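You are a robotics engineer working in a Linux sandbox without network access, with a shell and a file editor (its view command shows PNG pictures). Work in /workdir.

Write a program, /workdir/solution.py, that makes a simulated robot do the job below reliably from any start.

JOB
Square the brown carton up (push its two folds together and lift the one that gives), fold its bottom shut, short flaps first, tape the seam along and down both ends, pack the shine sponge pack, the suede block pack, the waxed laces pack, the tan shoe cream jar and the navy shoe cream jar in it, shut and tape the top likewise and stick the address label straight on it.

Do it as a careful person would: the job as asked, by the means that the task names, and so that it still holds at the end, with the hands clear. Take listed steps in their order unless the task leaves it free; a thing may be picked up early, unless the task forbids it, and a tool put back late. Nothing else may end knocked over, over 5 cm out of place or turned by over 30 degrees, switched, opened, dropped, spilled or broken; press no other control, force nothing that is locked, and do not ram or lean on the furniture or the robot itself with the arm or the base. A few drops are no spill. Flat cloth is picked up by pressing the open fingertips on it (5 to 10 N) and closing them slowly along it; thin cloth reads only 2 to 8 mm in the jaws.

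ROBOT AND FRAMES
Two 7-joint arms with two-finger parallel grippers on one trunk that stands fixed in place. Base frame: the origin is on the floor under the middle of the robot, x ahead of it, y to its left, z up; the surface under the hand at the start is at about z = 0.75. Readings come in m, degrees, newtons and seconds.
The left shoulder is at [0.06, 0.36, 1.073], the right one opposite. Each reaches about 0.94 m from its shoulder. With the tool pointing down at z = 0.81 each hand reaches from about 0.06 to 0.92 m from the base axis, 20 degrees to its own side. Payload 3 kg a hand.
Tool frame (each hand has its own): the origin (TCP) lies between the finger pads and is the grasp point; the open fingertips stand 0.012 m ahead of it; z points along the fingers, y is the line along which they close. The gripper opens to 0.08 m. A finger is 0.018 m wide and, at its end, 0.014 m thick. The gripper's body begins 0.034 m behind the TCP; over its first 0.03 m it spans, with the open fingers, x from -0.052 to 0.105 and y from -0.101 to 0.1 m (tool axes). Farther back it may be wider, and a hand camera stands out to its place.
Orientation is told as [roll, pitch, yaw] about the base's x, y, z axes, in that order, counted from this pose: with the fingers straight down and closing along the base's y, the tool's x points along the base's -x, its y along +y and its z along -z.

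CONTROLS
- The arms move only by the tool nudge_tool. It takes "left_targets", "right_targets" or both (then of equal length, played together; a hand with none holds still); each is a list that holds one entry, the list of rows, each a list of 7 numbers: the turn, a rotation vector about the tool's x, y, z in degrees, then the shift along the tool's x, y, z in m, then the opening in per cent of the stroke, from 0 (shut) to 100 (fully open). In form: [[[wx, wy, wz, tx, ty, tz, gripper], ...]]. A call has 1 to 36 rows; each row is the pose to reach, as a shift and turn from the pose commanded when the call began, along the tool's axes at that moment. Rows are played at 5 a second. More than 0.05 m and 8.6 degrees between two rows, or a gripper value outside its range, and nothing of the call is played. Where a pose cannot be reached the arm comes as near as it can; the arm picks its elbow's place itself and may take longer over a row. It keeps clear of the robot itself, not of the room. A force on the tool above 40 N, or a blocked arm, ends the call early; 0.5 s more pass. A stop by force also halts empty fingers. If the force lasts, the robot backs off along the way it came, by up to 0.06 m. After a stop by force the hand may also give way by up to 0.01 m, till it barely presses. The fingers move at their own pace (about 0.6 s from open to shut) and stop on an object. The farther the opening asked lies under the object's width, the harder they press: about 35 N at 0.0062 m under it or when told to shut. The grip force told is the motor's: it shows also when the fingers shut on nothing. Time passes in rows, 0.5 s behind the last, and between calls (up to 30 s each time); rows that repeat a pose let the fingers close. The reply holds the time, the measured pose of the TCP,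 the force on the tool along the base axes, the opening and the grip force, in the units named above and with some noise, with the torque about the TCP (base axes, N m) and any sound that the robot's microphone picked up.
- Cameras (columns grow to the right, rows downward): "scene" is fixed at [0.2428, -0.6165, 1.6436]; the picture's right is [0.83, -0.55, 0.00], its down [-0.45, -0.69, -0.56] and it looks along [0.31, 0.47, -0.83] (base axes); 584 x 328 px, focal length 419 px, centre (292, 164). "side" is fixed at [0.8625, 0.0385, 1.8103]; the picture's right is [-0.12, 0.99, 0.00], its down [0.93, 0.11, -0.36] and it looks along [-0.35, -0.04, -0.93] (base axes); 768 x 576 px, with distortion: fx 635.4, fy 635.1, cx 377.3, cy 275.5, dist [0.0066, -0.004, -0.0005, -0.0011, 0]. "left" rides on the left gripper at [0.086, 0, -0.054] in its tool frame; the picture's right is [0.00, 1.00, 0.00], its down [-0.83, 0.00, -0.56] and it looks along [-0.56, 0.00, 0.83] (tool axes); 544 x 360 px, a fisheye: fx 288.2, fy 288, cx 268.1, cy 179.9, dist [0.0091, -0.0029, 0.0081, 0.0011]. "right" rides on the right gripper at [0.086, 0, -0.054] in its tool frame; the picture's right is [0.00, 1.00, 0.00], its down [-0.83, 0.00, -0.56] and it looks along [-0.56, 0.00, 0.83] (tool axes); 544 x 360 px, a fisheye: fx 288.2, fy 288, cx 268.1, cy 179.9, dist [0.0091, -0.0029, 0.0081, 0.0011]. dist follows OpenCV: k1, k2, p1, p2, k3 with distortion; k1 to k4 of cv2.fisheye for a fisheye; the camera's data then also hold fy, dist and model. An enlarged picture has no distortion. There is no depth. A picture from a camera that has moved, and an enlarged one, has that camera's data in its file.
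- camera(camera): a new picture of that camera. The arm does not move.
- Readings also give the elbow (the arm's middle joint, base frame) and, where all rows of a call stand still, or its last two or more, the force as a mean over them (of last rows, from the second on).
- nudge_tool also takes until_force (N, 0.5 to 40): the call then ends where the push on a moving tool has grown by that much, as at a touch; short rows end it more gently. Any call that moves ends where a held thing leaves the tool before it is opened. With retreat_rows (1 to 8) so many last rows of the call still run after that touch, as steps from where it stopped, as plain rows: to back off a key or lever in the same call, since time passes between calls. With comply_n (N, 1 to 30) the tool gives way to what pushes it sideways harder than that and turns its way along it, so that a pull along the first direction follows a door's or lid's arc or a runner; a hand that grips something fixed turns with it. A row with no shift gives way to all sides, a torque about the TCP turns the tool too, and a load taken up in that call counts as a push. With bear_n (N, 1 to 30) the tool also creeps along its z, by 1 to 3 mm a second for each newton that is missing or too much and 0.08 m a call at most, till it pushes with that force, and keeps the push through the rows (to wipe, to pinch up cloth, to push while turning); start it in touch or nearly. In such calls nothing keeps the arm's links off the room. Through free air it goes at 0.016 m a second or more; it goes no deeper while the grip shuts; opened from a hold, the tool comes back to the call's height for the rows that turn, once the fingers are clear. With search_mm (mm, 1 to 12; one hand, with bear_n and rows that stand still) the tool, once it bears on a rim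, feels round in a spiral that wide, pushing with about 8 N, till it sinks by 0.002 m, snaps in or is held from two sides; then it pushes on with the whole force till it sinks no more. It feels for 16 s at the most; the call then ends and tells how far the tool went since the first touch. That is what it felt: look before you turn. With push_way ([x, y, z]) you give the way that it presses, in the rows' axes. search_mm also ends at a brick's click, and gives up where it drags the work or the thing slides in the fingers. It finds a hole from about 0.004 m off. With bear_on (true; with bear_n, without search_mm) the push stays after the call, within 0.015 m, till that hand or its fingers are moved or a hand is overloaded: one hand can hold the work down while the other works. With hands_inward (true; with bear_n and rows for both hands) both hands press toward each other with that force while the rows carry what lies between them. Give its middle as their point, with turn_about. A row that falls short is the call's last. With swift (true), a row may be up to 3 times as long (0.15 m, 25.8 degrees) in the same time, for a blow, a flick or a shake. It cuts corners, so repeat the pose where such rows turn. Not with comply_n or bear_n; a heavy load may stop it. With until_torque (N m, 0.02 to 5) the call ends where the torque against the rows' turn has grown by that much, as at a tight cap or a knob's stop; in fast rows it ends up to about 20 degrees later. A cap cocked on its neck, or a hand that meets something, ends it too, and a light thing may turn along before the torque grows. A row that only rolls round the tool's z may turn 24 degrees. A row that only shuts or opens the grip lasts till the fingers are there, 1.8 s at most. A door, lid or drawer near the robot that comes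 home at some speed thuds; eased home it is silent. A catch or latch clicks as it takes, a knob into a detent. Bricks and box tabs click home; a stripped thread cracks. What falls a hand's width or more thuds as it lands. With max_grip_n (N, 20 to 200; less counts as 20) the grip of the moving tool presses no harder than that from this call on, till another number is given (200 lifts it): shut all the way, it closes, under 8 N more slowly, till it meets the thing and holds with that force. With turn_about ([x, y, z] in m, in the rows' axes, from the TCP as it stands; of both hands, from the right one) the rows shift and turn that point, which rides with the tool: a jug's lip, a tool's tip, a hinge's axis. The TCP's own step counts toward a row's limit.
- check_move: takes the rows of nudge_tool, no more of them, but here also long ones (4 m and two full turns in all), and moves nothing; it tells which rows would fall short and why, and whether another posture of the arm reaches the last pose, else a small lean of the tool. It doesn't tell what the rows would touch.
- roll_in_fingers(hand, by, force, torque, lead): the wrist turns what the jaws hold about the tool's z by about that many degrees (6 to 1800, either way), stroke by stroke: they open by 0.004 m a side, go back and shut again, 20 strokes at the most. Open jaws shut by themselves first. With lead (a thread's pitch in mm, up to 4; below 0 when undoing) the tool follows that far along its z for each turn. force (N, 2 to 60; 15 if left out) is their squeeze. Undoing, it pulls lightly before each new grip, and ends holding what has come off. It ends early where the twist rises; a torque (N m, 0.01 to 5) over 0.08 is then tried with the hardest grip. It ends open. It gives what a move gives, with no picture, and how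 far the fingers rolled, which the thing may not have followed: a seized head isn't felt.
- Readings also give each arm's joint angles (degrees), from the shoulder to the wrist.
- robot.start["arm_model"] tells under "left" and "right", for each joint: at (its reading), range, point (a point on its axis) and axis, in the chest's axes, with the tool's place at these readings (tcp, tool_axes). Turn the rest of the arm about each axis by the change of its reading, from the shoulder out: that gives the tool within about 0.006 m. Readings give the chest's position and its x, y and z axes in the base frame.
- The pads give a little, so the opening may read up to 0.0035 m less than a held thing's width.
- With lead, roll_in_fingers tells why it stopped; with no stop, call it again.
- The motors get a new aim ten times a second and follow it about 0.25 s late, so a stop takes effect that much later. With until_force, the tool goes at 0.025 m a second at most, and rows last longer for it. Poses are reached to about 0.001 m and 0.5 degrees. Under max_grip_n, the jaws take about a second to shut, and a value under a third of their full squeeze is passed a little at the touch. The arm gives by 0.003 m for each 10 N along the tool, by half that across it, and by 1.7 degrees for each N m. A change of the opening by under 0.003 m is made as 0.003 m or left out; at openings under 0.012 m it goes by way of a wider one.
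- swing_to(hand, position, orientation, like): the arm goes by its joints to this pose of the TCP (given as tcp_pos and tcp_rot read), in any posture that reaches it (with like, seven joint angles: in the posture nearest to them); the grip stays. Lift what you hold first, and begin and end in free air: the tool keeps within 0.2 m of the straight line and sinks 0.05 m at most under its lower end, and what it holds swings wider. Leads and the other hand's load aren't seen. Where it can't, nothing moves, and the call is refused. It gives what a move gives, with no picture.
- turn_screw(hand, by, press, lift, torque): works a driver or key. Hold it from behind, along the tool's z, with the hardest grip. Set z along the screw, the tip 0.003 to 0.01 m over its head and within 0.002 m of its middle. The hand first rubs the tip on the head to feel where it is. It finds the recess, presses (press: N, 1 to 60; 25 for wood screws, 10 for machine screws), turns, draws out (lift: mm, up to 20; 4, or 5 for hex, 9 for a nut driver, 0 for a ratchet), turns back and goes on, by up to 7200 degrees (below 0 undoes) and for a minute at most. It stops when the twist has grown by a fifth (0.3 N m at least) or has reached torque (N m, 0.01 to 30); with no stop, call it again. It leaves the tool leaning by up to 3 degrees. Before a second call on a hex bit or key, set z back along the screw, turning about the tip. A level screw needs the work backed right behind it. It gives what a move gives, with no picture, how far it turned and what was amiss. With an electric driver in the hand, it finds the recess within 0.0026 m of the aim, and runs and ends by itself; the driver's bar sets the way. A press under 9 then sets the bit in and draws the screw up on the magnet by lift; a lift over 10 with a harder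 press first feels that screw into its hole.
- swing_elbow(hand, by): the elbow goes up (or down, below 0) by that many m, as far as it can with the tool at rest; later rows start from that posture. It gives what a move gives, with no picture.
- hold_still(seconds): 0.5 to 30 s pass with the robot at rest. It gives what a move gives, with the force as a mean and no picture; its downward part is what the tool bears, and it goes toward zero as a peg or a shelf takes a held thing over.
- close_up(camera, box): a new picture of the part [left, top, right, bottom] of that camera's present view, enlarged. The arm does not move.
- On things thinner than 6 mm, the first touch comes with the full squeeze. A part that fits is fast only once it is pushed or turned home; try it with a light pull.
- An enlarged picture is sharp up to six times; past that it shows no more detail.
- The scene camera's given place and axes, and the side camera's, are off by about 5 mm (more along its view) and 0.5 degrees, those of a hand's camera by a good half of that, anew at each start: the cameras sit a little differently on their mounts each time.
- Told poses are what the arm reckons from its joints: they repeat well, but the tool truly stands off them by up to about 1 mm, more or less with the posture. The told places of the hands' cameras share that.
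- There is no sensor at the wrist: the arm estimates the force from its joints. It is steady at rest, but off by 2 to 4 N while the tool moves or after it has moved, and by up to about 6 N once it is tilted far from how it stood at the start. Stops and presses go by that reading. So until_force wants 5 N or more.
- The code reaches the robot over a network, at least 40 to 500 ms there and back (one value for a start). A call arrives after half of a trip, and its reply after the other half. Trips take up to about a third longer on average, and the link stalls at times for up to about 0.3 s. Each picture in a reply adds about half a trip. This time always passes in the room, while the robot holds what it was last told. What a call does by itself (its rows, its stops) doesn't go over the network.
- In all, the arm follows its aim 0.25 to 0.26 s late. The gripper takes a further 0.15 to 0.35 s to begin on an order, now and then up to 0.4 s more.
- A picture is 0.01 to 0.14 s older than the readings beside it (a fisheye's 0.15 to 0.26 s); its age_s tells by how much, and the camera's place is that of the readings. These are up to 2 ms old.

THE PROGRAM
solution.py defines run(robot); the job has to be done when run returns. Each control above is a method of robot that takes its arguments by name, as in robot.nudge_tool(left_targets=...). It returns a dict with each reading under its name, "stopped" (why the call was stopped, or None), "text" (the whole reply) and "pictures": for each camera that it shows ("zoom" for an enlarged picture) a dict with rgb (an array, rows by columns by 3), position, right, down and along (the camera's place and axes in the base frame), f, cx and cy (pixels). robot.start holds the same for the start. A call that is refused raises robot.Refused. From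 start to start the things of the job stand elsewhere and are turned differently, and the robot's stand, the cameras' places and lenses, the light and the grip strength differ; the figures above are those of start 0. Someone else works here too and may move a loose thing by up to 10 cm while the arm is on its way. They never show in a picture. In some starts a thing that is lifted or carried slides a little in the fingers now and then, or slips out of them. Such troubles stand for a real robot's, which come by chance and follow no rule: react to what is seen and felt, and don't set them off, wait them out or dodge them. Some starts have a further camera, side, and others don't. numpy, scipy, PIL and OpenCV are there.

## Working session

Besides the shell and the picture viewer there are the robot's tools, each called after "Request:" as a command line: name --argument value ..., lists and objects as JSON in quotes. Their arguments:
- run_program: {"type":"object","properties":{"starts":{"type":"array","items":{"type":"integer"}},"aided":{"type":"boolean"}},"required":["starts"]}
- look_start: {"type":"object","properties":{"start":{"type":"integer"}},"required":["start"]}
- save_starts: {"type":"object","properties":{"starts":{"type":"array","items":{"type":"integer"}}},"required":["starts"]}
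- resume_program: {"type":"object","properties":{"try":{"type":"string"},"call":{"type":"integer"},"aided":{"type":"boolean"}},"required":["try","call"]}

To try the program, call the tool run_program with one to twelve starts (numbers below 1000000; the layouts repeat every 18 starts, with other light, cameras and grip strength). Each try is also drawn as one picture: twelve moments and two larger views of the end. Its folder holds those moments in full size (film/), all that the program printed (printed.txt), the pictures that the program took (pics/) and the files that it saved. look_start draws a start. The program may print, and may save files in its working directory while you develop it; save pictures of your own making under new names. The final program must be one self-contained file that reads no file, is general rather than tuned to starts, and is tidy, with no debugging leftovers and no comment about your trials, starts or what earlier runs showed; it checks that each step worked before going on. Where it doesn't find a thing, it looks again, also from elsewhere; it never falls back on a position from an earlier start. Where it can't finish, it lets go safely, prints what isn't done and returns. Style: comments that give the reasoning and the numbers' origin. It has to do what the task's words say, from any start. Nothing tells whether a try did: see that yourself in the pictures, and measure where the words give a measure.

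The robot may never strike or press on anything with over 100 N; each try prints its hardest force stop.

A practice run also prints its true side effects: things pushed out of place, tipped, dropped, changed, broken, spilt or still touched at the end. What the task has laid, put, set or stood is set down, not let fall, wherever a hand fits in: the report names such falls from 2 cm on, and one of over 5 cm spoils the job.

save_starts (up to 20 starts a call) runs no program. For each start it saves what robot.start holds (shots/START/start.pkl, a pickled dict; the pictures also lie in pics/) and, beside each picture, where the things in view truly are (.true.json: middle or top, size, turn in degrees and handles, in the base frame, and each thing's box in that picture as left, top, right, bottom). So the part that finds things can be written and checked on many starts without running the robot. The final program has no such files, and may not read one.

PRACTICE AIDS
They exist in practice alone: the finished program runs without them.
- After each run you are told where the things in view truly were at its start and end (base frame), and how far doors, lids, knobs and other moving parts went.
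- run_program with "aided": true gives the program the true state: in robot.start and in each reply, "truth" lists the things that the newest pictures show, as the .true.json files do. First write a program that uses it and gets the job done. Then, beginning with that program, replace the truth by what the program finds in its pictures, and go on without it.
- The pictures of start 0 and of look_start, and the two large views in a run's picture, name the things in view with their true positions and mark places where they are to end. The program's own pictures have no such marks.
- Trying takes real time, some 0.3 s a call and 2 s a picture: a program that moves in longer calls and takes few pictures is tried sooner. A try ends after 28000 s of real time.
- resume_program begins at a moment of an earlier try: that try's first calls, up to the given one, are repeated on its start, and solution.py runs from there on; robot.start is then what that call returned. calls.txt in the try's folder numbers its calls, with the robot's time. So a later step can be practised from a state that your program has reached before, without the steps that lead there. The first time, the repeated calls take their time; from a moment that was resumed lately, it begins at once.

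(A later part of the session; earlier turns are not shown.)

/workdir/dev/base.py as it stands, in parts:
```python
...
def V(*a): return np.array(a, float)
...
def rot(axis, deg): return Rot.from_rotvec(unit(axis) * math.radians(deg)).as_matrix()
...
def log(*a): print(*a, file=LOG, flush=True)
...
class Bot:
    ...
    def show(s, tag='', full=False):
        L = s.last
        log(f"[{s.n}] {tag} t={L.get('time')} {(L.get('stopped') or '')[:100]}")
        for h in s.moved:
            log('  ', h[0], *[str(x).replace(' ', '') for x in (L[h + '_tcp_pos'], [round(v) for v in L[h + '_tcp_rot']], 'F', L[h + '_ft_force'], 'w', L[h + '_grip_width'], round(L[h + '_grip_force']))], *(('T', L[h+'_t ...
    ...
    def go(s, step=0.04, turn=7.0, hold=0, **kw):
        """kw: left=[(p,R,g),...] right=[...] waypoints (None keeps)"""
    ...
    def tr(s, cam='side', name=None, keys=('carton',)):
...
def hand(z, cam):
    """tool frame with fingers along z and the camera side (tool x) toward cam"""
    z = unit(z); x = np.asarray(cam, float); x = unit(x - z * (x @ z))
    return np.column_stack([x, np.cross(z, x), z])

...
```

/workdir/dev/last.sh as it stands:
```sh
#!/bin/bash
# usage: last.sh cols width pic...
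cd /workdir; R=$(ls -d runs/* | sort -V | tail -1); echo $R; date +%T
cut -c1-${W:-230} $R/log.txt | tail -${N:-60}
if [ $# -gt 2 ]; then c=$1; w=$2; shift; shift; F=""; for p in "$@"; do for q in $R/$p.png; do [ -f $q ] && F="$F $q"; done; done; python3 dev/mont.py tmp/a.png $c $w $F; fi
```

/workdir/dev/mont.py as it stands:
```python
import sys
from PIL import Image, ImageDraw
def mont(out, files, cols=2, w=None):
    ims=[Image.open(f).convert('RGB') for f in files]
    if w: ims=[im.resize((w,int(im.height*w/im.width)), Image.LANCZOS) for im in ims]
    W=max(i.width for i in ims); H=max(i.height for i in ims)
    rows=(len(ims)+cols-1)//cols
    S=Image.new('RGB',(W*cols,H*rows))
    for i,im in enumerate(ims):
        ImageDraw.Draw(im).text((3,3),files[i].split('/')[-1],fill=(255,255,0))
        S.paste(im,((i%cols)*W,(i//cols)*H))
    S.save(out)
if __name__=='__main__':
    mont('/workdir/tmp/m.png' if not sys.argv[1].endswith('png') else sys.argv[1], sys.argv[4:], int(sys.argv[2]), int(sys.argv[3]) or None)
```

Request:
resume_program --try "runs/007_start0" --call 10 --aided true

```text
start 0: the program ran to its end; ended at 32 s after 12 calls; force stops 0; side effects: carton is still touched; carton right is still touched; carton back is still touched; carton left is still touched; picture: runs/008_start0/film.png
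truly, at the start (base frame, m): brown carton middle [0.531, 0.048, 0.752], turned -90.0 degrees; shine sponge pack middle [0.551, 0.28, 0.777], turned -97.0 degrees; brown carton inside top [0.487, 0.048, 0.838], turned -90.0 degrees; suede block pack middle [0.553, 0.385, 0.772], turned -1.0 degrees; waxed laces pack middle [0.443, 0.245, 0.77], turned -4.0 degrees; tan shoe cream jar middle [0.434, 0.404, 0.779], turned -94.0 degrees; navy shoe cream jar middle [0.428, 0.324, 0.779], turned -94.0 degrees; address label middle [0.522, -0.466, 0.834], turned -86.0 degrees; order board middle [0.496, 0.324, 0.754], turned -94.0 degrees; brown carton back wall middle [0.532, -0.122, 0.762], turned to 178.0 degrees (shut 90.0, open 0.0); brown carton back top flap middle [0.626, -0.121, 0.762], turned to 0.0 degrees (shut 90.0, open 0.0); brown carton back bottom flap middle [0.438, -0.122, 0.762], turned to 0.0 degrees (shut 90.0, open 0.0); red tape gun middle [0.585, -0.304, 0.788], turned 4.0 degrees; brown carton front top flap middle [0.625, 0.049, 0.752], turned to 0.0 degrees (shut 90.0, open 0.0); brown carton left bottom flap middle [0.441, 0.083, 0.759], turned to 0.0 degrees (shut 90.0, open 0.0); brown carton left wall middle [0.531, 0.083, 0.759], turned to 2.0 degrees (shut 90.0, open 0.0)
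truly, at the end (base frame, m): brown carton middle [0.425, 0.069, 0.752], turned -90.0 degrees; shine sponge pack middle [0.551, 0.28, 0.777], turned -97.0 degrees; brown carton inside top [0.38, 0.069, 0.838], turned -90.0 degrees; suede block pack middle [0.553, 0.385, 0.772], turned -1.0 degrees; waxed laces pack middle [0.443, 0.245, 0.77], turned -4.0 degrees; tan shoe cream jar middle [0.434, 0.404, 0.779], turned -94.0 degrees; navy shoe cream jar middle [0.428, 0.324, 0.779], turned -94.0 degrees; address label middle [0.522, -0.466, 0.834], turned -86.0 degrees; brown carton left wall middle [0.425, 0.104, 0.763], turned to 5.2 degrees (shut 90.0, open 0.0); brown carton left bottom flap middle [0.335, 0.105, 0.763], turned to 0.0 degrees (shut 90.0, open 0.0); brown carton back wall middle [0.425, -0.1, 0.771], turned to 174.8 degrees (shut 90.0, open 0.0); brown carton left top flap middle [0.515, 0.104, 0.763], turned to 0.0 degrees (shut 90.0, open 0.0); order board middle [0.496, 0.324, 0.754], turned -94.0 degrees; brown carton front bottom flap middle [0.331, 0.069, 0.752], turned to 0.0 degrees (shut 90.0, open 0.0); brown carton back bottom flap middle [0.331, -0.1, 0.771], turned to 0.0 degrees (shut 90.0, open 0.0); brown carton back top flap middle [0.519, -0.1, 0.771], turned to 0.4 degrees (shut 90.0, open 0.0)
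truly, parts that move: brown carton back wall turns from 90 (shut) to 0 (open) degrees: 178 at the start, 174.8 to 178 on the way, 174.8 at the end; brown carton back top flap turns from 90 (shut) to 0 (open) degrees: 0 at the start, 0 to 0.4 on the way, 0.4 at the end; brown carton back bottom flap turns from 90 (shut) to 0 (open) degrees: 0 at the start, 0 to 0 on the way, 0 at the end; brown carton front top flap turns from 90 (shut) to 0 (open) degrees: 0 at the start, 0 to 0 on the way, -0 at the end; brown carton left bottom flap turns from 90 (shut) to 0 (open) degrees: 0 at the start, 0 to 0 on the way, 0 at the end; brown carton left wall turns from 90 (shut) to 0 (open) degrees: 2 at the start, 2 to 5.2 on the way, 5.2 at the end; brown carton left top flap turns from 90 (shut) to 0 (open) degrees: 0 at the start, 0 to 0 on the way, 0 at the end; brown carton front bottom flap turns from 90 (shut) to 0 (open) degrees: 0 at the start, 0 to 0 on the way, 0 at the end
```

```bash
cd /workdir; W=170 dev/last.sh 3 600 z1 z2 'abort*'
```

```text
runs/008_start0
07:07:25
[1] sq 0.003 t=21.2 
   r [0.424,-0.2327,0.766] [0,0,-90] F [3.0,-10.9,1.9] w 0.048 0
[2] sq 0.006 t=22.6 
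   r [0.424,-0.2312,0.7659] [0,0,-90] F [1.9,-15.1,2.3] w 0.048 0
[3] sq 0.009 t=24.1 
   r [0.4248,-0.2296,0.766] [0,0,-90] F [1.8,-18.9,3.2] w 0.048 0
[4] truth: left wall=2.0; back wall=178.0
[5] up 0.003 t=26.1 
   r [0.4244,-0.2294,0.7675] [0,0,-90] F [2.9,-17.6,0.5] w 0.048 0
[6] truth: C@[0.425, 0.069, 0.752] yaw-90.0 tilt0; left wall=2.6; back wall=177.4; left bot=0.0; left top=0.0; front bot=0.0; back bot=0.0; back top=0.4
[7] up 0.006 t=28.1 
   r [0.4241,-0.2292,0.7712] [0,0,-90] F [1.8,-18.4,1.0] w 0.048 0
[8] truth: C@[0.425, 0.069, 0.752] yaw-90.0 tilt0; left wall=3.7; left bot=0.0; back wall=176.3; left top=0.0; front bot=0.0; back bot=0.0; back top=0.4
[9] up 0.01 t=30.3 
   r [0.4243,-0.2289,0.7752] [0,0,-90] F [2.4,-16.7,1.6] w 0.048 0
[10] truth: C@[0.425, 0.069, 0.752] yaw-90.0 tilt0; left wall=5.2; left bot=0.0; back wall=174.8; left top=0.0; front bot=0.0; back bot=0.0; back top=0.4
```

View /workdir/tmp/a.png

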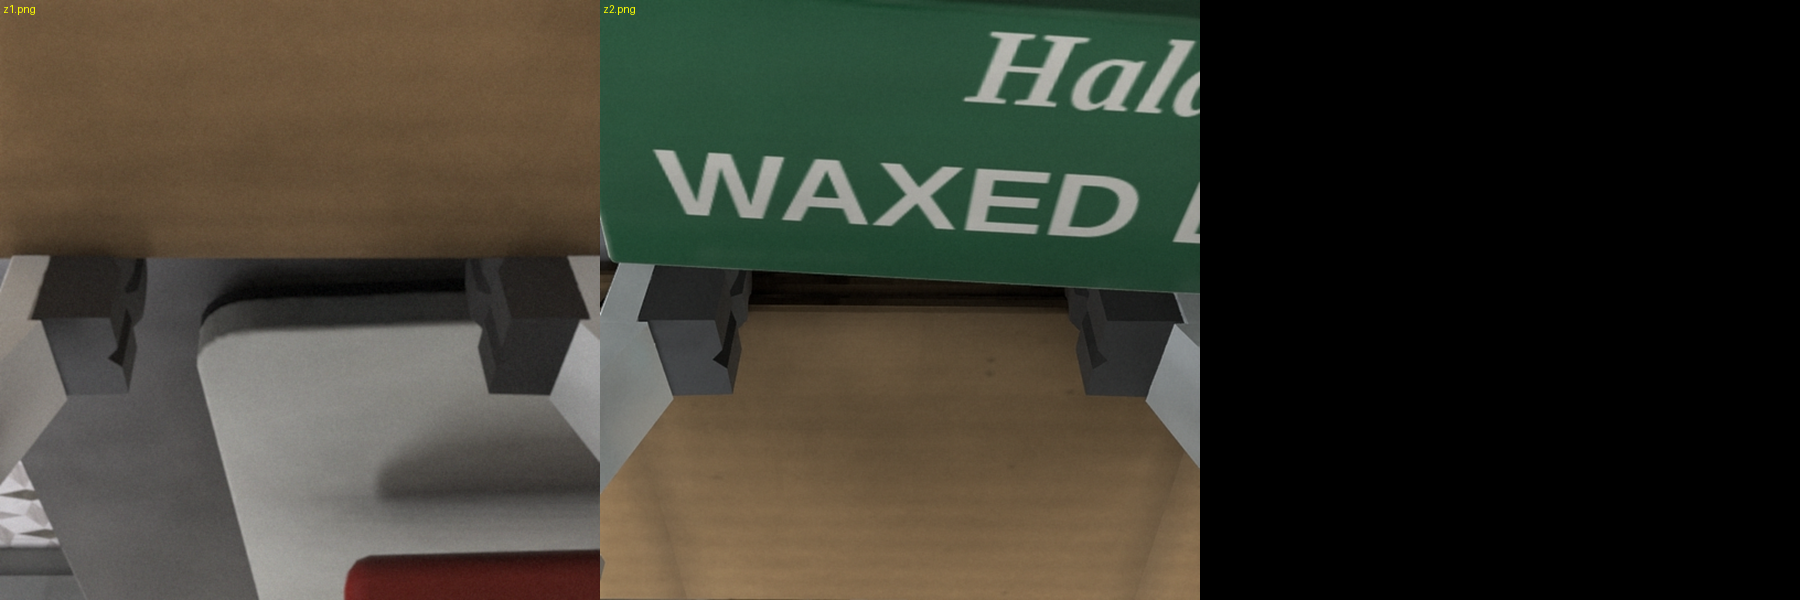

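```bash
cd /workdir; cat > dev/e6.py <<'E'
def main(robot, b):
    e = V(0,1,0)
    piv = V(0.425, 0.069-0.12, 0.754)
    def fold(th):
        t = math.radians(th)
        return piv - e * (0.17 * math.cos(t) + 0.008 * math.sin(t)) + Z * (0.17 * math.sin(t) - 0.004 * math.cos(t))
    off = b.p['right'] - fold(5.2) + e * 0.004
    for lo, hi in ((5.2, 15), (15, 30), (30, 45)):
        b.go(right=[(fold(t) + off - e * 0.006 * min(1, (t - 5) / 25),) for t in np.linspace(lo, hi, 8)[1:]]); b.show(f'{hi}')
        b.tr('side', keys=('carton',))
    b.tr('scene', 's1')
    b.go(right=[(b.p['right'] - e * 0.06,)], step=0.005); b.show()
    b.tr('side', 's2')
    b.go(left=[(b.p['left'] + e * 0.003,), (b.p['left'] + e * 0.003 + Z * 0.2,)], right=(b.p['right']+Z*0.1,)); b.show()
    b.tr('scene', 's3')
    robot.hold_still(seconds=10)
    b.tr('side', 's4')
E
cat dev/base.py dev/e6.py > solution.py; tail -3 runs/008_start0/calls.txt
```

```text
20 30.6 s camera
21 31.2 s close_up
22 31.9 s close_up
```

Request:
resume_program --try "runs/008_start0" --call 19 --aided true

```text
start 0: the program ran to its end; ended at 58 s after 13 calls; force stops 0; side effects: none; picture: runs/009_start0/film.png
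truly, at the start (base frame, m): brown carton middle [0.531, 0.048, 0.752], turned -90.0 degrees; shine sponge pack middle [0.551, 0.28, 0.777], turned -97.0 degrees; brown carton inside top [0.487, 0.048, 0.838], turned -90.0 degrees; suede block pack middle [0.553, 0.385, 0.772], turned -1.0 degrees; waxed laces pack middle [0.443, 0.245, 0.77], turned -4.0 degrees; tan shoe cream jar middle [0.434, 0.404, 0.779], turned -94.0 degrees; navy shoe cream jar middle [0.428, 0.324, 0.779], turned -94.0 degrees; address label middle [0.522, -0.466, 0.834], turned -86.0 degrees; order board middle [0.496, 0.324, 0.754], turned -94.0 degrees; brown carton back wall middle [0.532, -0.122, 0.762], turned to 178.0 degrees (shut 90.0, open 0.0); brown carton back top flap middle [0.626, -0.121, 0.762], turned to 0.0 degrees (shut 90.0, open 0.0); brown carton back bottom flap middle [0.438, -0.122, 0.762], turned to 0.0 degrees (shut 90.0, open 0.0); red tape gun middle [0.585, -0.304, 0.788], turned 4.0 degrees; brown carton front top flap middle [0.625, 0.049, 0.752], turned to 0.0 degrees (shut 90.0, open 0.0); brown carton left bottom flap middle [0.441, 0.083, 0.759], turned to 0.0 degrees (shut 90.0, open 0.0); brown carton left wall middle [0.531, 0.083, 0.759], turned to 2.0 degrees (shut 90.0, open 0.0)
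truly, at the end (base frame, m): brown carton middle [0.425, 0.061, 0.752], turned -90.0 degrees; shine sponge pack middle [0.551, 0.28, 0.777], turned -97.0 degrees; brown carton inside top [0.381, 0.061, 0.838], turned -90.0 degrees; suede block pack middle [0.553, 0.385, 0.772], turned -1.0 degrees; waxed laces pack middle [0.443, 0.245, 0.77], turned -4.0 degrees; tan shoe cream jar middle [0.434, 0.404, 0.779], turned -94.0 degrees; navy shoe cream jar middle [0.428, 0.324, 0.779], turned -94.0 degrees; address label middle [0.522, -0.466, 0.834], turned -86.0 degrees; brown carton left wall middle [0.425, 0.097, 0.767], turned to 7.4 degrees (shut 90.0, open 0.0); brown carton left bottom flap middle [0.335, 0.097, 0.767], turned to 0.0 degrees (shut 90.0, open 0.0); brown carton left top flap middle [0.515, 0.097, 0.767], turned to 0.0 degrees (shut 90.0, open 0.0); brown carton right wall middle [0.426, -0.144, 0.763], turned to 7.4 degrees (shut 90.0, open 0.0); brown carton back wall middle [0.426, -0.108, 0.778], turned to 172.6 degrees (shut 90.0, open 0.0); order board middle [0.496, 0.324, 0.754], turned -94.0 degrees; brown carton right bottom flap middle [0.336, -0.144, 0.763], turned to -0.1 degrees (shut 90.0, open 0.0); brown carton right top flap middle [0.515, -0.143, 0.763], turned to -0.1 degrees (shut 90.0, open 0.0)
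truly, parts that move: brown carton back wall turns from 90 (shut) to 0 (open) degrees: 178 at the start, 133.6 to 178 on the way, 172.6 at the end; brown carton back top flap turns from 90 (shut) to 0 (open) degrees: 0 at the start, 0 to 0.4 on the way, 0.4 at the end; brown carton back bottom flap turns from 90 (shut) to 0 (open) degrees: 0 at the start, 0 to 0 on the way, 0 at the end; brown carton front top flap turns from 90 (shut) to 0 (open) degrees: 0 at the start, 0 to 0 on the way, 0 at the end; brown carton left bottom flap turns from 90 (shut) to 0 (open) degrees: 0 at the start, 0 to 0 on the way, 0 at the end; brown carton left wall turns from 90 (shut) to 0 (open) degrees: 2 at the start, 2 to 46.4 on the way, 7.4 at the end; brown carton left top flap turns from 90 (shut) to 0 (open) degrees: 0 at the start, 0 to 0 on the way, 0 at the end; brown carton front bottom flap turns from 90 (shut) to 0 (open) degrees: 0 at the start, 0 to 0 on the way, 0 at the end
```

```bash
cd /workdir; W=170 dev/last.sh 2 600 s1 s2 s3 s4 'abort*'
```

```text
runs/009_start0
07:08:48
[1] 15 t=32.5 
   r [0.4247,-0.2239,0.8044] [0,0,-90] F [2.3,-17.6,2.4] w 0.048 0
[2] truth: C@[0.425, 0.069, 0.752] yaw-90.0 tilt0; left wall=15.1; left bot=0.0; left top=0.0; back wall=164.9; right top=-0.1; front bot=0.0; back bot=0.0
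[3] 30 t=35.3 
   r [0.4246,-0.2108,0.8466] [0,0,-90] F [2.3,-10.2,4.9] w 0.048 0
[4] truth: C@[0.425, 0.066, 0.752] yaw-90.0 tilt0; left wall=30.5; left bot=0.0; left top=0.0; back wall=149.5; right top=-0.1; front bot=0.0; back bot=0.0
[5] 45 t=38.1 
   r [0.4243,-0.1839,0.8838] [0,0,-90] F [0.0,-9.7,4.8] w 0.048 0
[6] truth: C@[0.425, 0.064, 0.752] yaw-90.0 tilt0; left wall=46.4; left bot=0.0; left top=0.0; back wall=133.6; right bot=-0.0; right top=-0.1; front bot=0.0
[7] truth: C@[0.425, 0.064, 0.752] yaw-90.0 tilt0; left wall=46.4; left bot=0.0; left top=0.0; back wall=133.6; right bot=-0.0; right top=-0.1; front bot=0.0
[8]  t=42.5 
   r [0.425,-0.2422,0.8818] [0,0,-90] F [1.1,0.2,0.8] w 0.048 0
[9] truth: C@[0.425, 0.061, 0.752] yaw-90.0 tilt0; left wall=7.4; left bot=0.0; left top=0.0; front bot=0.0; front top=0.0; back wall=172.6; right bot=-0.1
[10]  t=45.7 
   l [0.4241,0.1968,0.9633] [0,0,-90] F [0.4,-0.4,-0.1] w 0.048 0
   r [0.4244,-0.2432,0.981] [0,0,-90] F [2.4,1.5,1.4] w 0.048 0
[11] truth: C@[0.425, 0.061, 0.752] yaw-90.0 tilt0; left wall=7.4; left bot=0.0; left top=0.0; right wall=7.4; back wall=172.6; right bot=-0.1; right top=-0.1
[12] truth: C@[0.425, 0.061, 0.752] yaw-90.0 tilt0; left wall=7.4; left bot=0.0; left top=0.0; right wall=7.4; back wall=172.6; right bot=-0.1; right top=-0.1
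```

View /workdir/tmp/a.png

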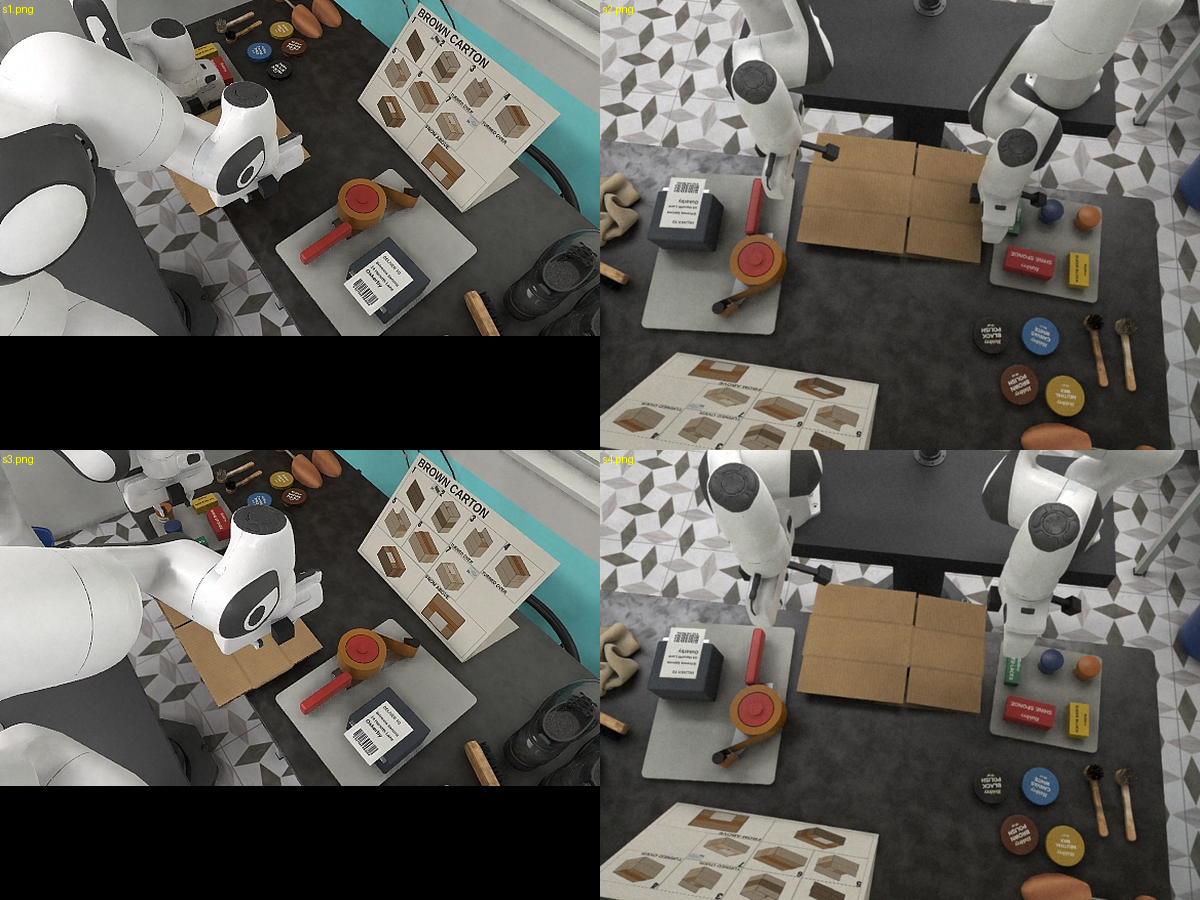

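```bash
cd /workdir; cat > dev/e7.py <<'E'
def main(robot, b):
    e = V(0,1,0); f = V(1,0,0)
    piv = V(0.425, 0.063-0.12, 0.754)
    def wallpt(th, r):
        t = math.radians(th)
        return piv - e * (r * math.cos(t) + 0.004 * math.sin(t)) + Z * (r * math.sin(t) - 0.004 * math.cos(t))
    def pose(tip, tilt):
        R = rot(f, tilt) @ hand(-Z, e)
        return (tip - R @ V(0.009, 0, 0.012), R)
    tip0 = b.p['right'] + b.R['right'] @ V(0.009, 0, 0.012)
    log(tip0, wallpt(46, 0.17))
    tip1 = wallpt(46, 0.162)
    b.go(right=[pose(tip0 + (tip1 - tip0) * k, 45 * k) for k in np.linspace(0, 1, 10)[1:]]); b.show('tilt')
    b.tr('side')
    b.go(left=[(b.p['left'] + e * 0.006,), (b.p['left'] + e * 0.006 + Z * 0.04,), (b.p['left'] + e * 0.15 + Z * 0.2,)], step=0.01); b.show()
    b.tr('side', 's0')
    for lo, hi in ((46, 65), (65, 90), (90, 120)):
        b.go(right=[pose(wallpt(t, 0.162 - 0.02 * (t - 46) / 74), 45) for t in np.linspace(lo, hi, 10)[1:]]); b.show(f'{hi}')
        b.tr('side', f'a{hi}')
    b.go(right=[pose(wallpt(t, 0.142), 45) for t in np.linspace(120, 60, 20)[1:]]); b.show('back')
    b.tr('side', 's2')
    b.tr('scene', 's3')
E
cat dev/base.py dev/e7.py > solution.py; sed -n 20,27p runs/009_start0/calls.txt
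```

```text
20 32.5 s nudge_tool
21 32.9 s camera
22 35.3 s nudge_tool
23 35.6 s camera
24 38.1 s nudge_tool
25 38.4 s camera
26 38.9 s camera
27 42.5 s nudge_tool
```

Request:
resume_program --try "runs/009_start0" --call 24 --aided true

```text
start 0: the program ran to its end; ended at 64 s after 13 calls; force stops 0; side effects: order board was pushed out of place; picture: runs/010_start0/film.png
truly, at the start (base frame, m): brown carton middle [0.531, 0.048, 0.752], turned -90.0 degrees; shine sponge pack middle [0.551, 0.28, 0.777], turned -97.0 degrees; brown carton inside top [0.487, 0.048, 0.838], turned -90.0 degrees; suede block pack middle [0.553, 0.385, 0.772], turned -1.0 degrees; waxed laces pack middle [0.443, 0.245, 0.77], turned -4.0 degrees; tan shoe cream jar middle [0.434, 0.404, 0.779], turned -94.0 degrees; navy shoe cream jar middle [0.428, 0.324, 0.779], turned -94.0 degrees; address label middle [0.522, -0.466, 0.834], turned -86.0 degrees; order board middle [0.496, 0.324, 0.754], turned -94.0 degrees; brown carton back wall middle [0.532, -0.122, 0.762], turned to 178.0 degrees (shut 90.0, open 0.0); brown carton back top flap middle [0.626, -0.121, 0.762], turned to 0.0 degrees (shut 90.0, open 0.0); brown carton back bottom flap middle [0.438, -0.122, 0.762], turned to 0.0 degrees (shut 90.0, open 0.0); red tape gun middle [0.585, -0.304, 0.788], turned 4.0 degrees; brown carton front top flap middle [0.625, 0.049, 0.752], turned to 0.0 degrees (shut 90.0, open 0.0); brown carton left bottom flap middle [0.441, 0.083, 0.759], turned to 0.0 degrees (shut 90.0, open 0.0); brown carton left wall middle [0.531, 0.083, 0.759], turned to 2.0 degrees (shut 90.0, open 0.0)
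truly, at the end (base frame, m): brown carton middle [0.422, 0.164, 0.752], turned -93.0 degrees; shine sponge pack middle [0.551, 0.353, 0.777], turned -97.0 degrees; brown carton inside top [0.377, 0.166, 0.839], turned -93.0 degrees; suede block pack middle [0.554, 0.458, 0.772], turned -1.0 degrees; waxed laces pack middle [0.444, 0.318, 0.77], turned -4.0 degrees; tan shoe cream jar middle [0.435, 0.477, 0.779], turned -94.0 degrees; navy shoe cream jar middle [0.429, 0.397, 0.779], turned -94.0 degrees; address label middle [0.522, -0.466, 0.834], turned -86.0 degrees; brown carton right top flap middle [0.502, -0.044, 0.761], turned to 0.7 degrees (shut 90.0, open 0.0); brown carton back wall middle [0.414, -0.005, 0.773], turned to 174.1 degrees (shut 90.0, open 0.0); brown carton right bottom flap middle [0.322, -0.036, 0.76], turned to -0.1 degrees (shut 90.0, open 0.0); brown carton back top flap middle [0.508, -0.009, 0.773], turned to -0.2 degrees (shut 90.0, open 0.0); brown carton back bottom flap middle [0.32, 0.0, 0.773], turned to 0.0 degrees (shut 90.0, open 0.0); order board middle [0.497, 0.398, 0.754], turned -94.0 degrees; brown carton left wall middle [0.424, 0.2, 0.764], turned to 5.9 degrees (shut 90.0, open 0.0); red tape gun middle [0.585, -0.304, 0.788], turned 4.0 degrees
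truly, parts that move: brown carton back wall turns from 90 (shut) to 0 (open) degrees: 178 at the start, 133.6 to 178 on the way, 174.1 at the end; brown carton back top flap turns from 90 (shut) to 0 (open) degrees: 0 at the start, -0.2 to 0.4 on the way, -0.2 at the end; brown carton back bottom flap turns from 90 (shut) to 0 (open) degrees: 0 at the start, 0 to 0 on the way, 0 at the end; brown carton front top flap turns from 90 (shut) to 0 (open) degrees: 0 at the start, -0.2 to 0 on the way, -0.2 at the end; brown carton left bottom flap turns from 90 (shut) to 0 (open) degrees: 0 at the start, 0 to 0 on the way, 0 at the end; brown carton left wall turns from 90 (shut) to 0 (open) degrees: 2 at the start, 2 to 46.4 on the way, 5.9 at the end; brown carton left top flap turns from 90 (shut) to 0 (open) degrees: 0 at the start, 0 to 1.6 on the way, 1.6 at the end; brown carton front bottom flap turns from 90 (shut) to 0 (open) degrees: 0 at the start, 0 to 0 on the way, 0 at the end
```

```bash
cd /workdir; W=170 dev/last.sh 3 600 s0 a65 a90 a120 s2 s3 'abort*'
```

```text
runs/010_start0
07:11:13
[ 0.42441567 -0.17502097  0.87178431] [ 0.425      -0.17796928  0.87350913]
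[1] tilt t=40.7 
   r [0.4251,-0.1853,0.8687] [0,45,-90] F [1.1,1.5,4.0] w 0.048 0
[2] truth: C@[0.426, 0.062, 0.764] yaw-90.0 tilt6; left wall=34.7; right bot=-0.0; right top=-0.1; back wall=145.3; left bot=0.0; left top=0.0; back bot=0.0
[3]  t=47.6 
   l [0.4246,0.3428,0.9635] [0,0,-90] F [0.1,-0.3,0.3] w 0.048 0
[4] truth: C@[0.425, 0.072, 0.769] yaw-90.0 tilt8; right bot=-0.0; right top=-0.1; back wall=152.7; back bot=0.0; back top=0.4; left wall=27.3
[5] 65 t=51.0 
   r [0.4249,-0.1399,0.8955] [0,45,-90] F [-0.4,0.3,1.7] w 0.048 0
[6] truth: C@[0.424, 0.092, 0.777] yaw-92.0 tilt12; right wall=32.2; right top=-0.1; back wall=147.8; right bot=-0.0; back top=0.4; back bot=0.0; left wall=32.2
[7] 90 t=54.3 
   r [0.4246,-0.0743,0.9046] [0,45,-90] F [0.2,1.2,0.6] w 0.048 0
[8] truth: C@[0.423, 0.1, 0.8] yaw-92.0 tilt24; right wall=28.6; back wall=151.4; right top=1.2; right bot=-0.0; back top=0.2; back bot=0.0; front top=-0.2
[9] 120 t=57.7 
   r [0.4252,-0.0037,0.8804] [0,45,-90] F [-0.1,-2.9,4.2] w 0.048 0
[10] truth: C@[0.423, 0.169, 0.787] yaw-92.0 tilt17; right wall=38.0; right top=1.6; back wall=142.0; back top=-0.2; back bot=0.0; left wall=38.0; left bot=0.0; left top=
[11] back t=63.0 
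   r [0.4249,-0.1443,0.8757] [0,45,-90] F [0.1,1.0,2.9] w 0.048 0
[12] truth: C@[0.422, 0.164, 0.752] yaw-93.0 tilt0; right top=0.7; back wall=174.1; back top=-0.2; back bot=0.0; left wall=5.9; left bot=0.0
[13] truth: C@[0.422, 0.164, 0.752] yaw-93.0 tilt0; right top=0.7; back wall=174.1; right bot=-0.1; back top=-0.2; back bot=0.0; left wall=5.9
```

View /workdir/tmp/a.png

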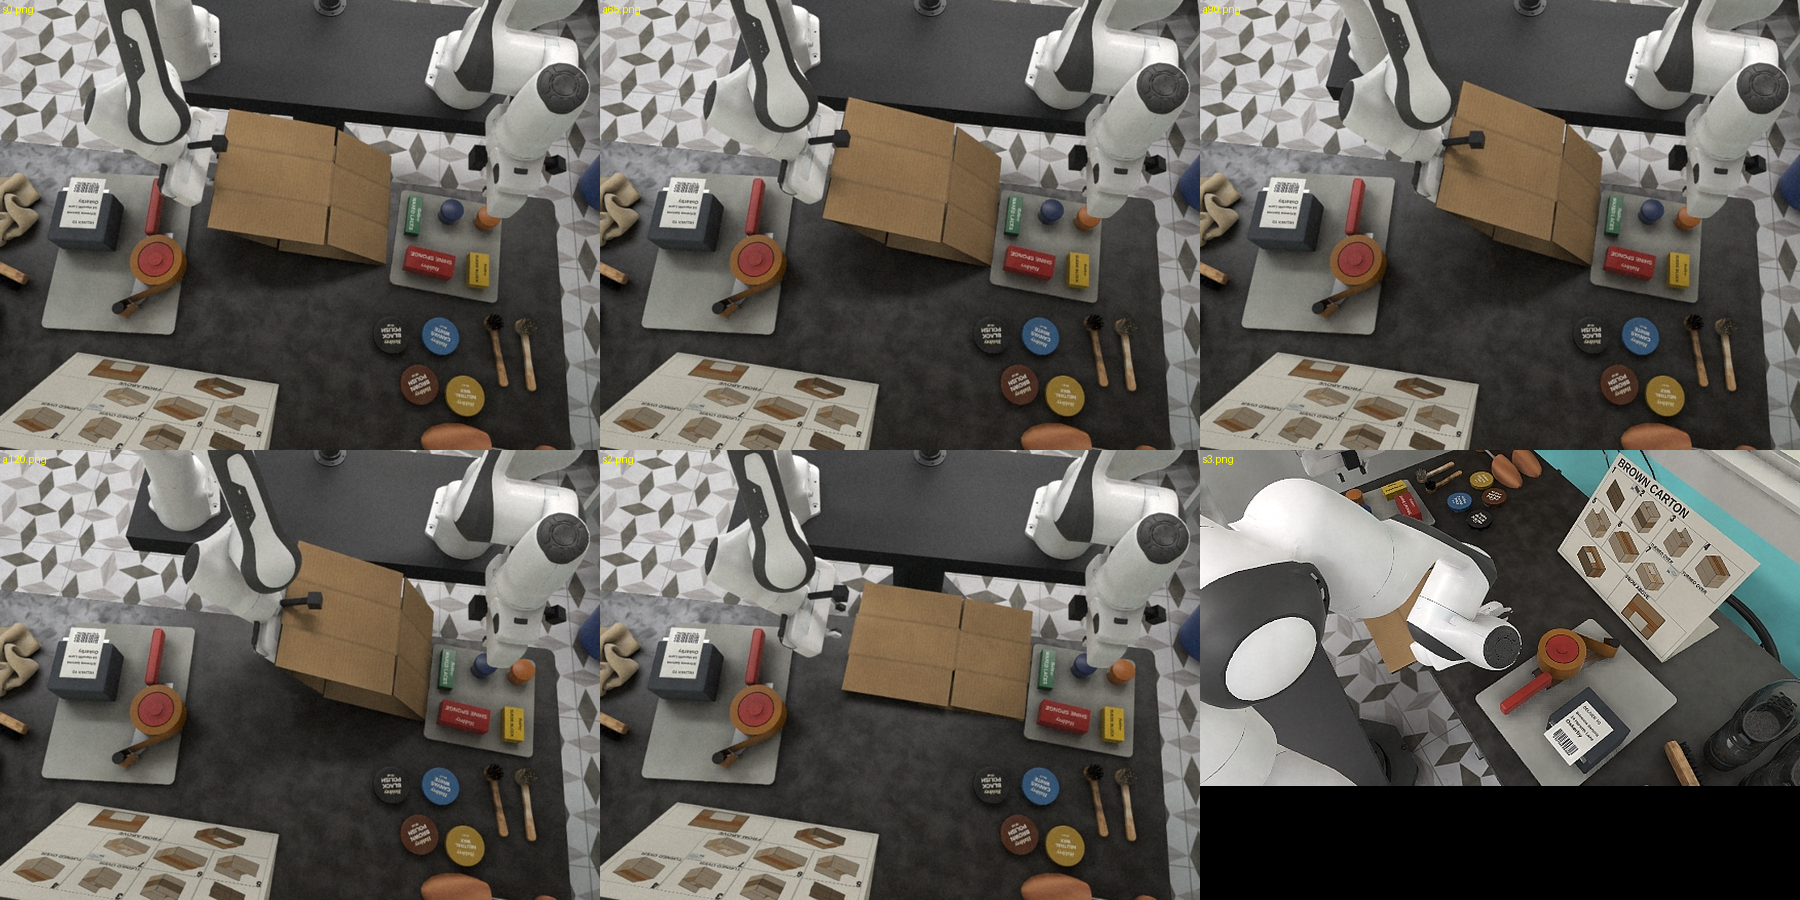

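```bash
cd /workdir; cat > dev/e8.py <<'E'
def main(robot, b):
    e = V(0,1,0); f = V(1,0,0)
    tipL0 = b.p['left'] + b.R['left'] @ V(-0.009, 0, 0.012)
    def state(th):
        k = min(1, (th - 46) / 24)
        tau = 20 * k
        tipL = tipL0 - e * 0.09 * min(1, (th - 46) / 20) + Z * 0.004 * k
        RL = rot(f, -tau) @ hand(-Z, e)
        t = math.radians(th)
        blk = RL @ V(-0.043, 0, -0.052)
        n = e * math.sin(t) + Z * math.cos(t)
        corner = V(tipL[0], tipL[1], 0.754)
        pen = (corner + n * 0.004 - (tipL + blk)) @ n
        corner = corner - e * max(0.004 * math.sin(t), pen / math.sin(t))
        piv = corner - e * 0.24
        top = piv - e * (0.17 * math.cos(t)) + Z * 0.17 * math.sin(t) - n * 0.004
        tipR = top - Z * (0.002 + 0.012 * k)
        if th > 90: tipR = tipR - e * 0.014 * math.tan(t - math.pi / 2)
        RR = hand(-Z, e)
        return (tipL - RL @ V(-0.009, 0, 0.012), RL), (tipR - RR @ V(0.009, 0, 0.012), RR)
    log(state(46), b.p)
    for lo, hi in ((46, 65), (65, 90), (90, 110)):
        S = [state(t) for t in np.linspace(lo, hi, 10)[1:]]
        b.go(left=[s[0] for s in S], right=[s[1] for s in S]); b.show(f'{hi}')
        b.tr('side', f'a{hi}')
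    b.tr('scene', 's1')
    b.go(right=[(b.p['right'] - e * 0.17,)], step=0.01); b.show('back')
    b.tr('side', 's2')
    b.tr('scene', 's3')
E
cat dev/base.py dev/e8.py > solution.py
```

```text
(no output)
```

Request:
resume_program --try "runs/009_start0" --call 24 --aided true

```text
start 0: the program ran to its end; ended at 41 s after 3 calls; force stops 1, the hardest at 40 N; side effects: carton right is still touched; carton left is still touched; picture: runs/011_start0/film.png
truly, at the start (base frame, m): brown carton middle [0.531, 0.048, 0.752], turned -90.0 degrees; shine sponge pack middle [0.551, 0.28, 0.777], turned -97.0 degrees; brown carton inside top [0.487, 0.048, 0.838], turned -90.0 degrees; suede block pack middle [0.553, 0.385, 0.772], turned -1.0 degrees; waxed laces pack middle [0.443, 0.245, 0.77], turned -4.0 degrees; tan shoe cream jar middle [0.434, 0.404, 0.779], turned -94.0 degrees; navy shoe cream jar middle [0.428, 0.324, 0.779], turned -94.0 degrees; address label middle [0.522, -0.466, 0.834], turned -86.0 degrees; order board middle [0.496, 0.324, 0.754], turned -94.0 degrees; brown carton back wall middle [0.532, -0.122, 0.762], turned to 178.0 degrees (shut 90.0, open 0.0); brown carton back top flap middle [0.626, -0.121, 0.762], turned to 0.0 degrees (shut 90.0, open 0.0); brown carton back bottom flap middle [0.438, -0.122, 0.762], turned to 0.0 degrees (shut 90.0, open 0.0); red tape gun middle [0.585, -0.304, 0.788], turned 4.0 degrees; brown carton front top flap middle [0.625, 0.049, 0.752], turned to 0.0 degrees (shut 90.0, open 0.0); brown carton left bottom flap middle [0.441, 0.083, 0.759], turned to 0.0 degrees (shut 90.0, open 0.0); brown carton left wall middle [0.531, 0.083, 0.759], turned to 2.0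 degrees (shut 90.0, open 0.0)
truly, at the end (base frame, m): brown carton middle [0.425, 0.033, 0.752], turned -90.0 degrees; shine sponge pack middle [0.551, 0.28, 0.777], turned -97.0 degrees; suede block pack middle [0.553, 0.385, 0.772], turned -1.0 degrees; waxed laces pack middle [0.443, 0.245, 0.77], turned -4.0 degrees; tan shoe cream jar middle [0.434, 0.404, 0.779], turned -94.0 degrees; navy shoe cream jar middle [0.428, 0.324, 0.779], turned -94.0 degrees; address label middle [0.522, -0.466, 0.834], turned -86.0 degrees; brown carton left wall middle [0.425, 0.102, 0.822], turned to 51.8 degrees (shut 90.0, open 0.0); brown carton right wall middle [0.425, -0.141, 0.82], turned to 51.8 degrees (shut 90.0, open 0.0); brown carton left bottom flap middle [0.335, 0.102, 0.822], turned to 0.0 degrees (shut 90.0, open 0.0); brown carton left top flap middle [0.515, 0.102, 0.822], turned to 0.0 degrees (shut 90.0, open 0.0); brown carton right bottom flap middle [0.335, -0.141, 0.82], turned to -0.0 degrees (shut 90.0, open 0.0); brown carton back wall middle [0.425, -0.072, 0.89], turned to 128.2 degrees (shut 90.0, open 0.0); brown carton right top flap middle [0.515, -0.141, 0.82], turned to -0.1 degrees (shut 90.0, open 0.0); brown carton front bottom flap middle [0.331, 0.033, 0.752], turned to 0.0 degrees (shut 90.0, open 0.0); brown carton back bottom flap middle [0.331, -0.072, 0.89], turned to 0.0 degrees (shut 90.0, open 0.0)
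truly, parts that move: brown carton back wall turns from 90 (shut) to 0 (open) degrees: 178 at the start, 128.2 to 178 on the way, 128.2 at the end; brown carton back top flap turns from 90 (shut) to 0 (open) degrees: 0 at the start, 0 to 0 on the way, 0 at the end; brown carton back bottom flap turns from 90 (shut) to 0 (open) degrees: 0 at the start, 0 to 0 on the way, 0 at the end; brown carton front top flap turns from 90 (shut) to 0 (open) degrees: 0 at the start, 0 to 0 on the way, 0 at the end; brown carton left bottom flap turns from 90 (shut) to 0 (open) degrees: 0 at the start, 0 to 0 on the way, 0 at the end; brown carton left wall turns from 90 (shut) to 0 (open) degrees: 2 at the start, 2 to 51.8 on the way, 51.8 at the end; brown carton left top flap turns from 90 (shut) to 0 (open) degrees: 0 at the start, 0 to 0 on the way, 0 at the end; brown carton right bottom flap turns from 90 (shut) to 0 (open) degrees: -0 at the start, -0 to -0 on the way, -0 at the end
ABORT stopped in row 5 (left hand): the force on the tool passed its limit at 40 N (the readings are from after the stop); the commanded pose is now the measured one
```

```bash
cd /workdir; W=170 N=17 dev/last.sh 3 600 a65 a90 a110 s1 s2 s3 'abort*'
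```

```text
runs/011_start0
07:13:54
((array([0.42449469, 0.19494192, 0.76326868]), array([[ 0.,  1.,  0.],
       [ 1.,  0.,  0.],
       [ 0.,  0., -1.]])), (array([ 0.42449469, -0.18690472,  0.88350913]), array([[ 0.,  1., -0.],
       [ 1.,  0., -0.],
       [ 0.,  0., -1.]]))) {'left': array([0.4245, 0.1949, 0.7633]), 'right': array([ 0.4244, -0.184 ,  0.8838])}
[1] STOP t=39.8 stopped in row 5 (left hand): the force on the tool passed its limit at 40 N (the readings are from 
   l [0.4239,0.1646,0.7633] [0,-5,-90] F [-1.6,2.7,0.7] w 0.0478 0
   r [0.4247,-0.2031,0.8934] [0,0,-90] F [2.1,-3.6,0.7] w 0.048 0
ABORT stopped in row 5 (left hand): the force on the tool passed its limit at 40 N (the readings are from after the stop); the commanded pose is now the measured one
[2] truth: C@[0.425, 0.033, 0.752] yaw-90.0 tilt0; left wall=51.8; right wall=51.8; left bot=0.0; left top=0.0; right bot=-0.0; back wall=128.2; right top=-0.1; front bot
[3] truth: C@[0.425, 0.033, 0.752] yaw-90.0 tilt0; left wall=51.8; right wall=51.8; left bot=0.0; left top=0.0; right bot=-0.0; back wall=128.2; right top=-0.1; front bot
```

View /workdir/tmp/a.png

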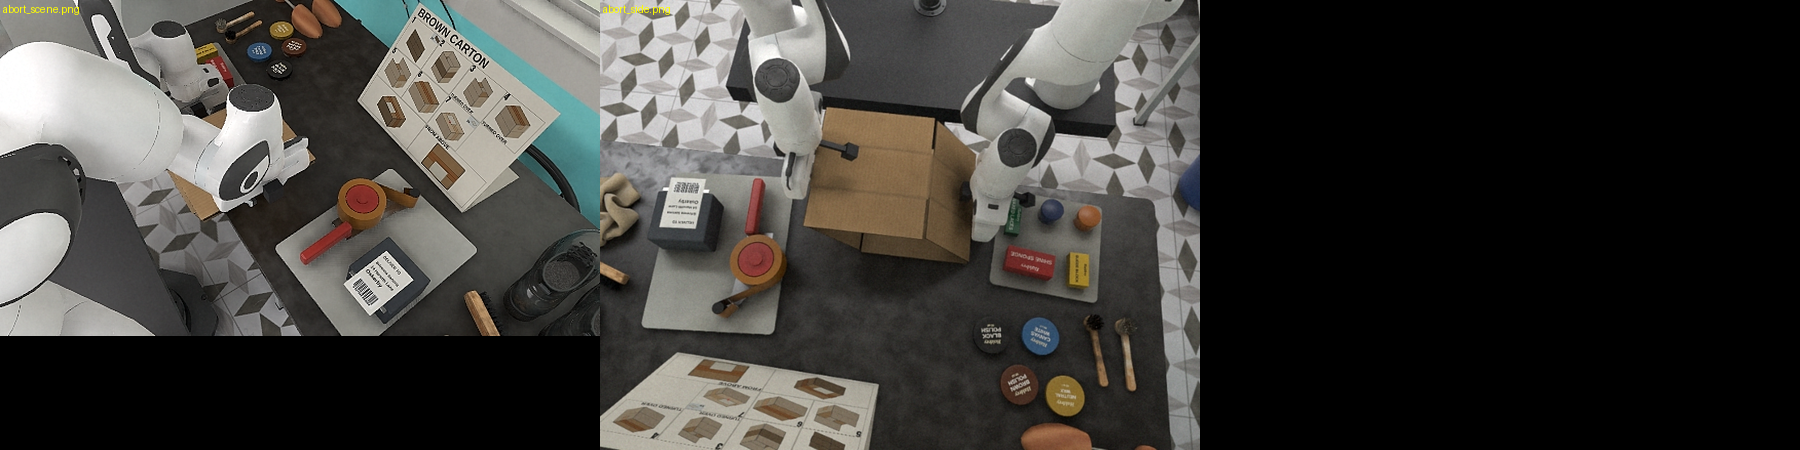

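```bash
cd /workdir; python3 - <<'E'
s=open('dev/e8.py').read()
s=s.replace("+ Z * 0.004 * k\n","+ Z * (0.007 * k + 0.002)\n")
s=s.replace("corner = corner - e * max(0.004 * math.sin(t), pen / math.sin(t))","corner = corner - e * max((corner + n * 0.004 - tipL) @ n, pen) / math.sin(t)")
s=s.replace("    log(state(46), b.p)\n","")
open('dev/e8.py','w').write(s)
E
cat dev/base.py dev/e8.py > solution.py
```

```text
(no output)
```

Request:
resume_program --try "runs/009_start0" --call 24 --aided true

```text
start 0: the program ran to its end; ended at 54 s after 10 calls; force stops 0; side effects: none; picture: runs/012_start0/film.png
truly, at the start (base frame, m): brown carton middle [0.531, 0.048, 0.752], turned -90.0 degrees; shine sponge pack middle [0.551, 0.28, 0.777], turned -97.0 degrees; brown carton inside top [0.487, 0.048, 0.838], turned -90.0 degrees; suede block pack middle [0.553, 0.385, 0.772], turned -1.0 degrees; waxed laces pack middle [0.443, 0.245, 0.77], turned -4.0 degrees; tan shoe cream jar middle [0.434, 0.404, 0.779], turned -94.0 degrees; navy shoe cream jar middle [0.428, 0.324, 0.779], turned -94.0 degrees; address label middle [0.522, -0.466, 0.834], turned -86.0 degrees; order board middle [0.496, 0.324, 0.754], turned -94.0 degrees; brown carton back wall middle [0.532, -0.122, 0.762], turned to 178.0 degrees (shut 90.0, open 0.0); brown carton back top flap middle [0.626, -0.121, 0.762], turned to 0.0 degrees (shut 90.0, open 0.0); brown carton back bottom flap middle [0.438, -0.122, 0.762], turned to 0.0 degrees (shut 90.0, open 0.0); red tape gun middle [0.585, -0.304, 0.788], turned 4.0 degrees; brown carton front top flap middle [0.625, 0.049, 0.752], turned to 0.0 degrees (shut 90.0, open 0.0); brown carton left bottom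 flap middle [0.441, 0.083, 0.759], turned to 0.0 degrees (shut 90.0, open 0.0); brown carton left wall middle [0.531, 0.083, 0.759], turned to 2.0 degrees (shut 90.0, open 0.0)
truly, at the end (base frame, m): brown carton middle [0.426, -0.044, 0.752], turned -90.0 degrees; shine sponge pack middle [0.551, 0.28, 0.777], turned -97.0 degrees; brown carton inside top [0.381, -0.044, 0.838], turned -90.0 degrees; suede block pack middle [0.553, 0.385, 0.772], turned -1.0 degrees; waxed laces pack middle [0.443, 0.245, 0.77], turned -4.0 degrees; tan shoe cream jar middle [0.434, 0.404, 0.779], turned -94.0 degrees; navy shoe cream jar middle [0.428, 0.324, 0.779], turned -94.0 degrees; address label middle [0.522, -0.466, 0.834], turned -86.0 degrees; brown carton left wall middle [0.426, 0.015, 0.813], turned to 42.9 degrees (shut 90.0, open 0.0); brown carton left bottom flap middle [0.336, 0.015, 0.813], turned to 0.0 degrees (shut 90.0, open 0.0); brown carton left top flap middle [0.516, 0.015, 0.813], turned to 0.0 degrees (shut 90.0, open 0.0); brown carton back wall middle [0.426, -0.168, 0.871], turned to 137.1 degrees (shut 90.0, open 0.0); brown carton right bottom flap middle [0.336, -0.227, 0.81], turned to -0.0 degrees (shut 90.0, open 0.0); brown carton right top flap middle [0.516, -0.228, 0.81], turned to -0.1 degrees (shut 90.0, open 0.0); brown carton front bottom flap middle [0.332, -0.044, 0.752], turned to -0.0 degrees (shut 90.0, open 0.0); brown carton front top flap middle [0.52, -0.044, 0.752], turned to 0.0 degrees (shut 90.0, open 0.0)
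truly, parts that move: brown carton back wall turns from 90 (shut) to 0 (open) degrees: 178 at the start, 71.2 to 178 on the way, 137.1 at the end; brown carton back top flap turns from 90 (shut) to 0 (open) degrees: 0 at the start, 0 to 0.4 on the way, 0.4 at the end; brown carton back bottom flap turns from 90 (shut) to 0 (open) degrees: 0 at the start, 0 to 0 on the way, 0 at the end; brown carton front top flap turns from 90 (shut) to 0 (open) degrees: 0 at the start, 0 to 0 on the way, 0 at the end; brown carton left bottom flap turns from 90 (shut) to 0 (open) degrees: 0 at the start, 0 to 0 on the way, 0 at the end; brown carton left wall turns from 90 (shut) to 0 (open) degrees: 2 at the start, 2 to 108.8 on the way, 42.9 at the end; brown carton left top flap turns from 90 (shut) to 0 (open) degrees: 0 at the start, 0 to 0 on the way, 0 at the end; brown carton right bottom flap turns from 90 (shut) to 0 (open) degrees: -0 at the start, -0 to -0 on the way, -0 at the end
```

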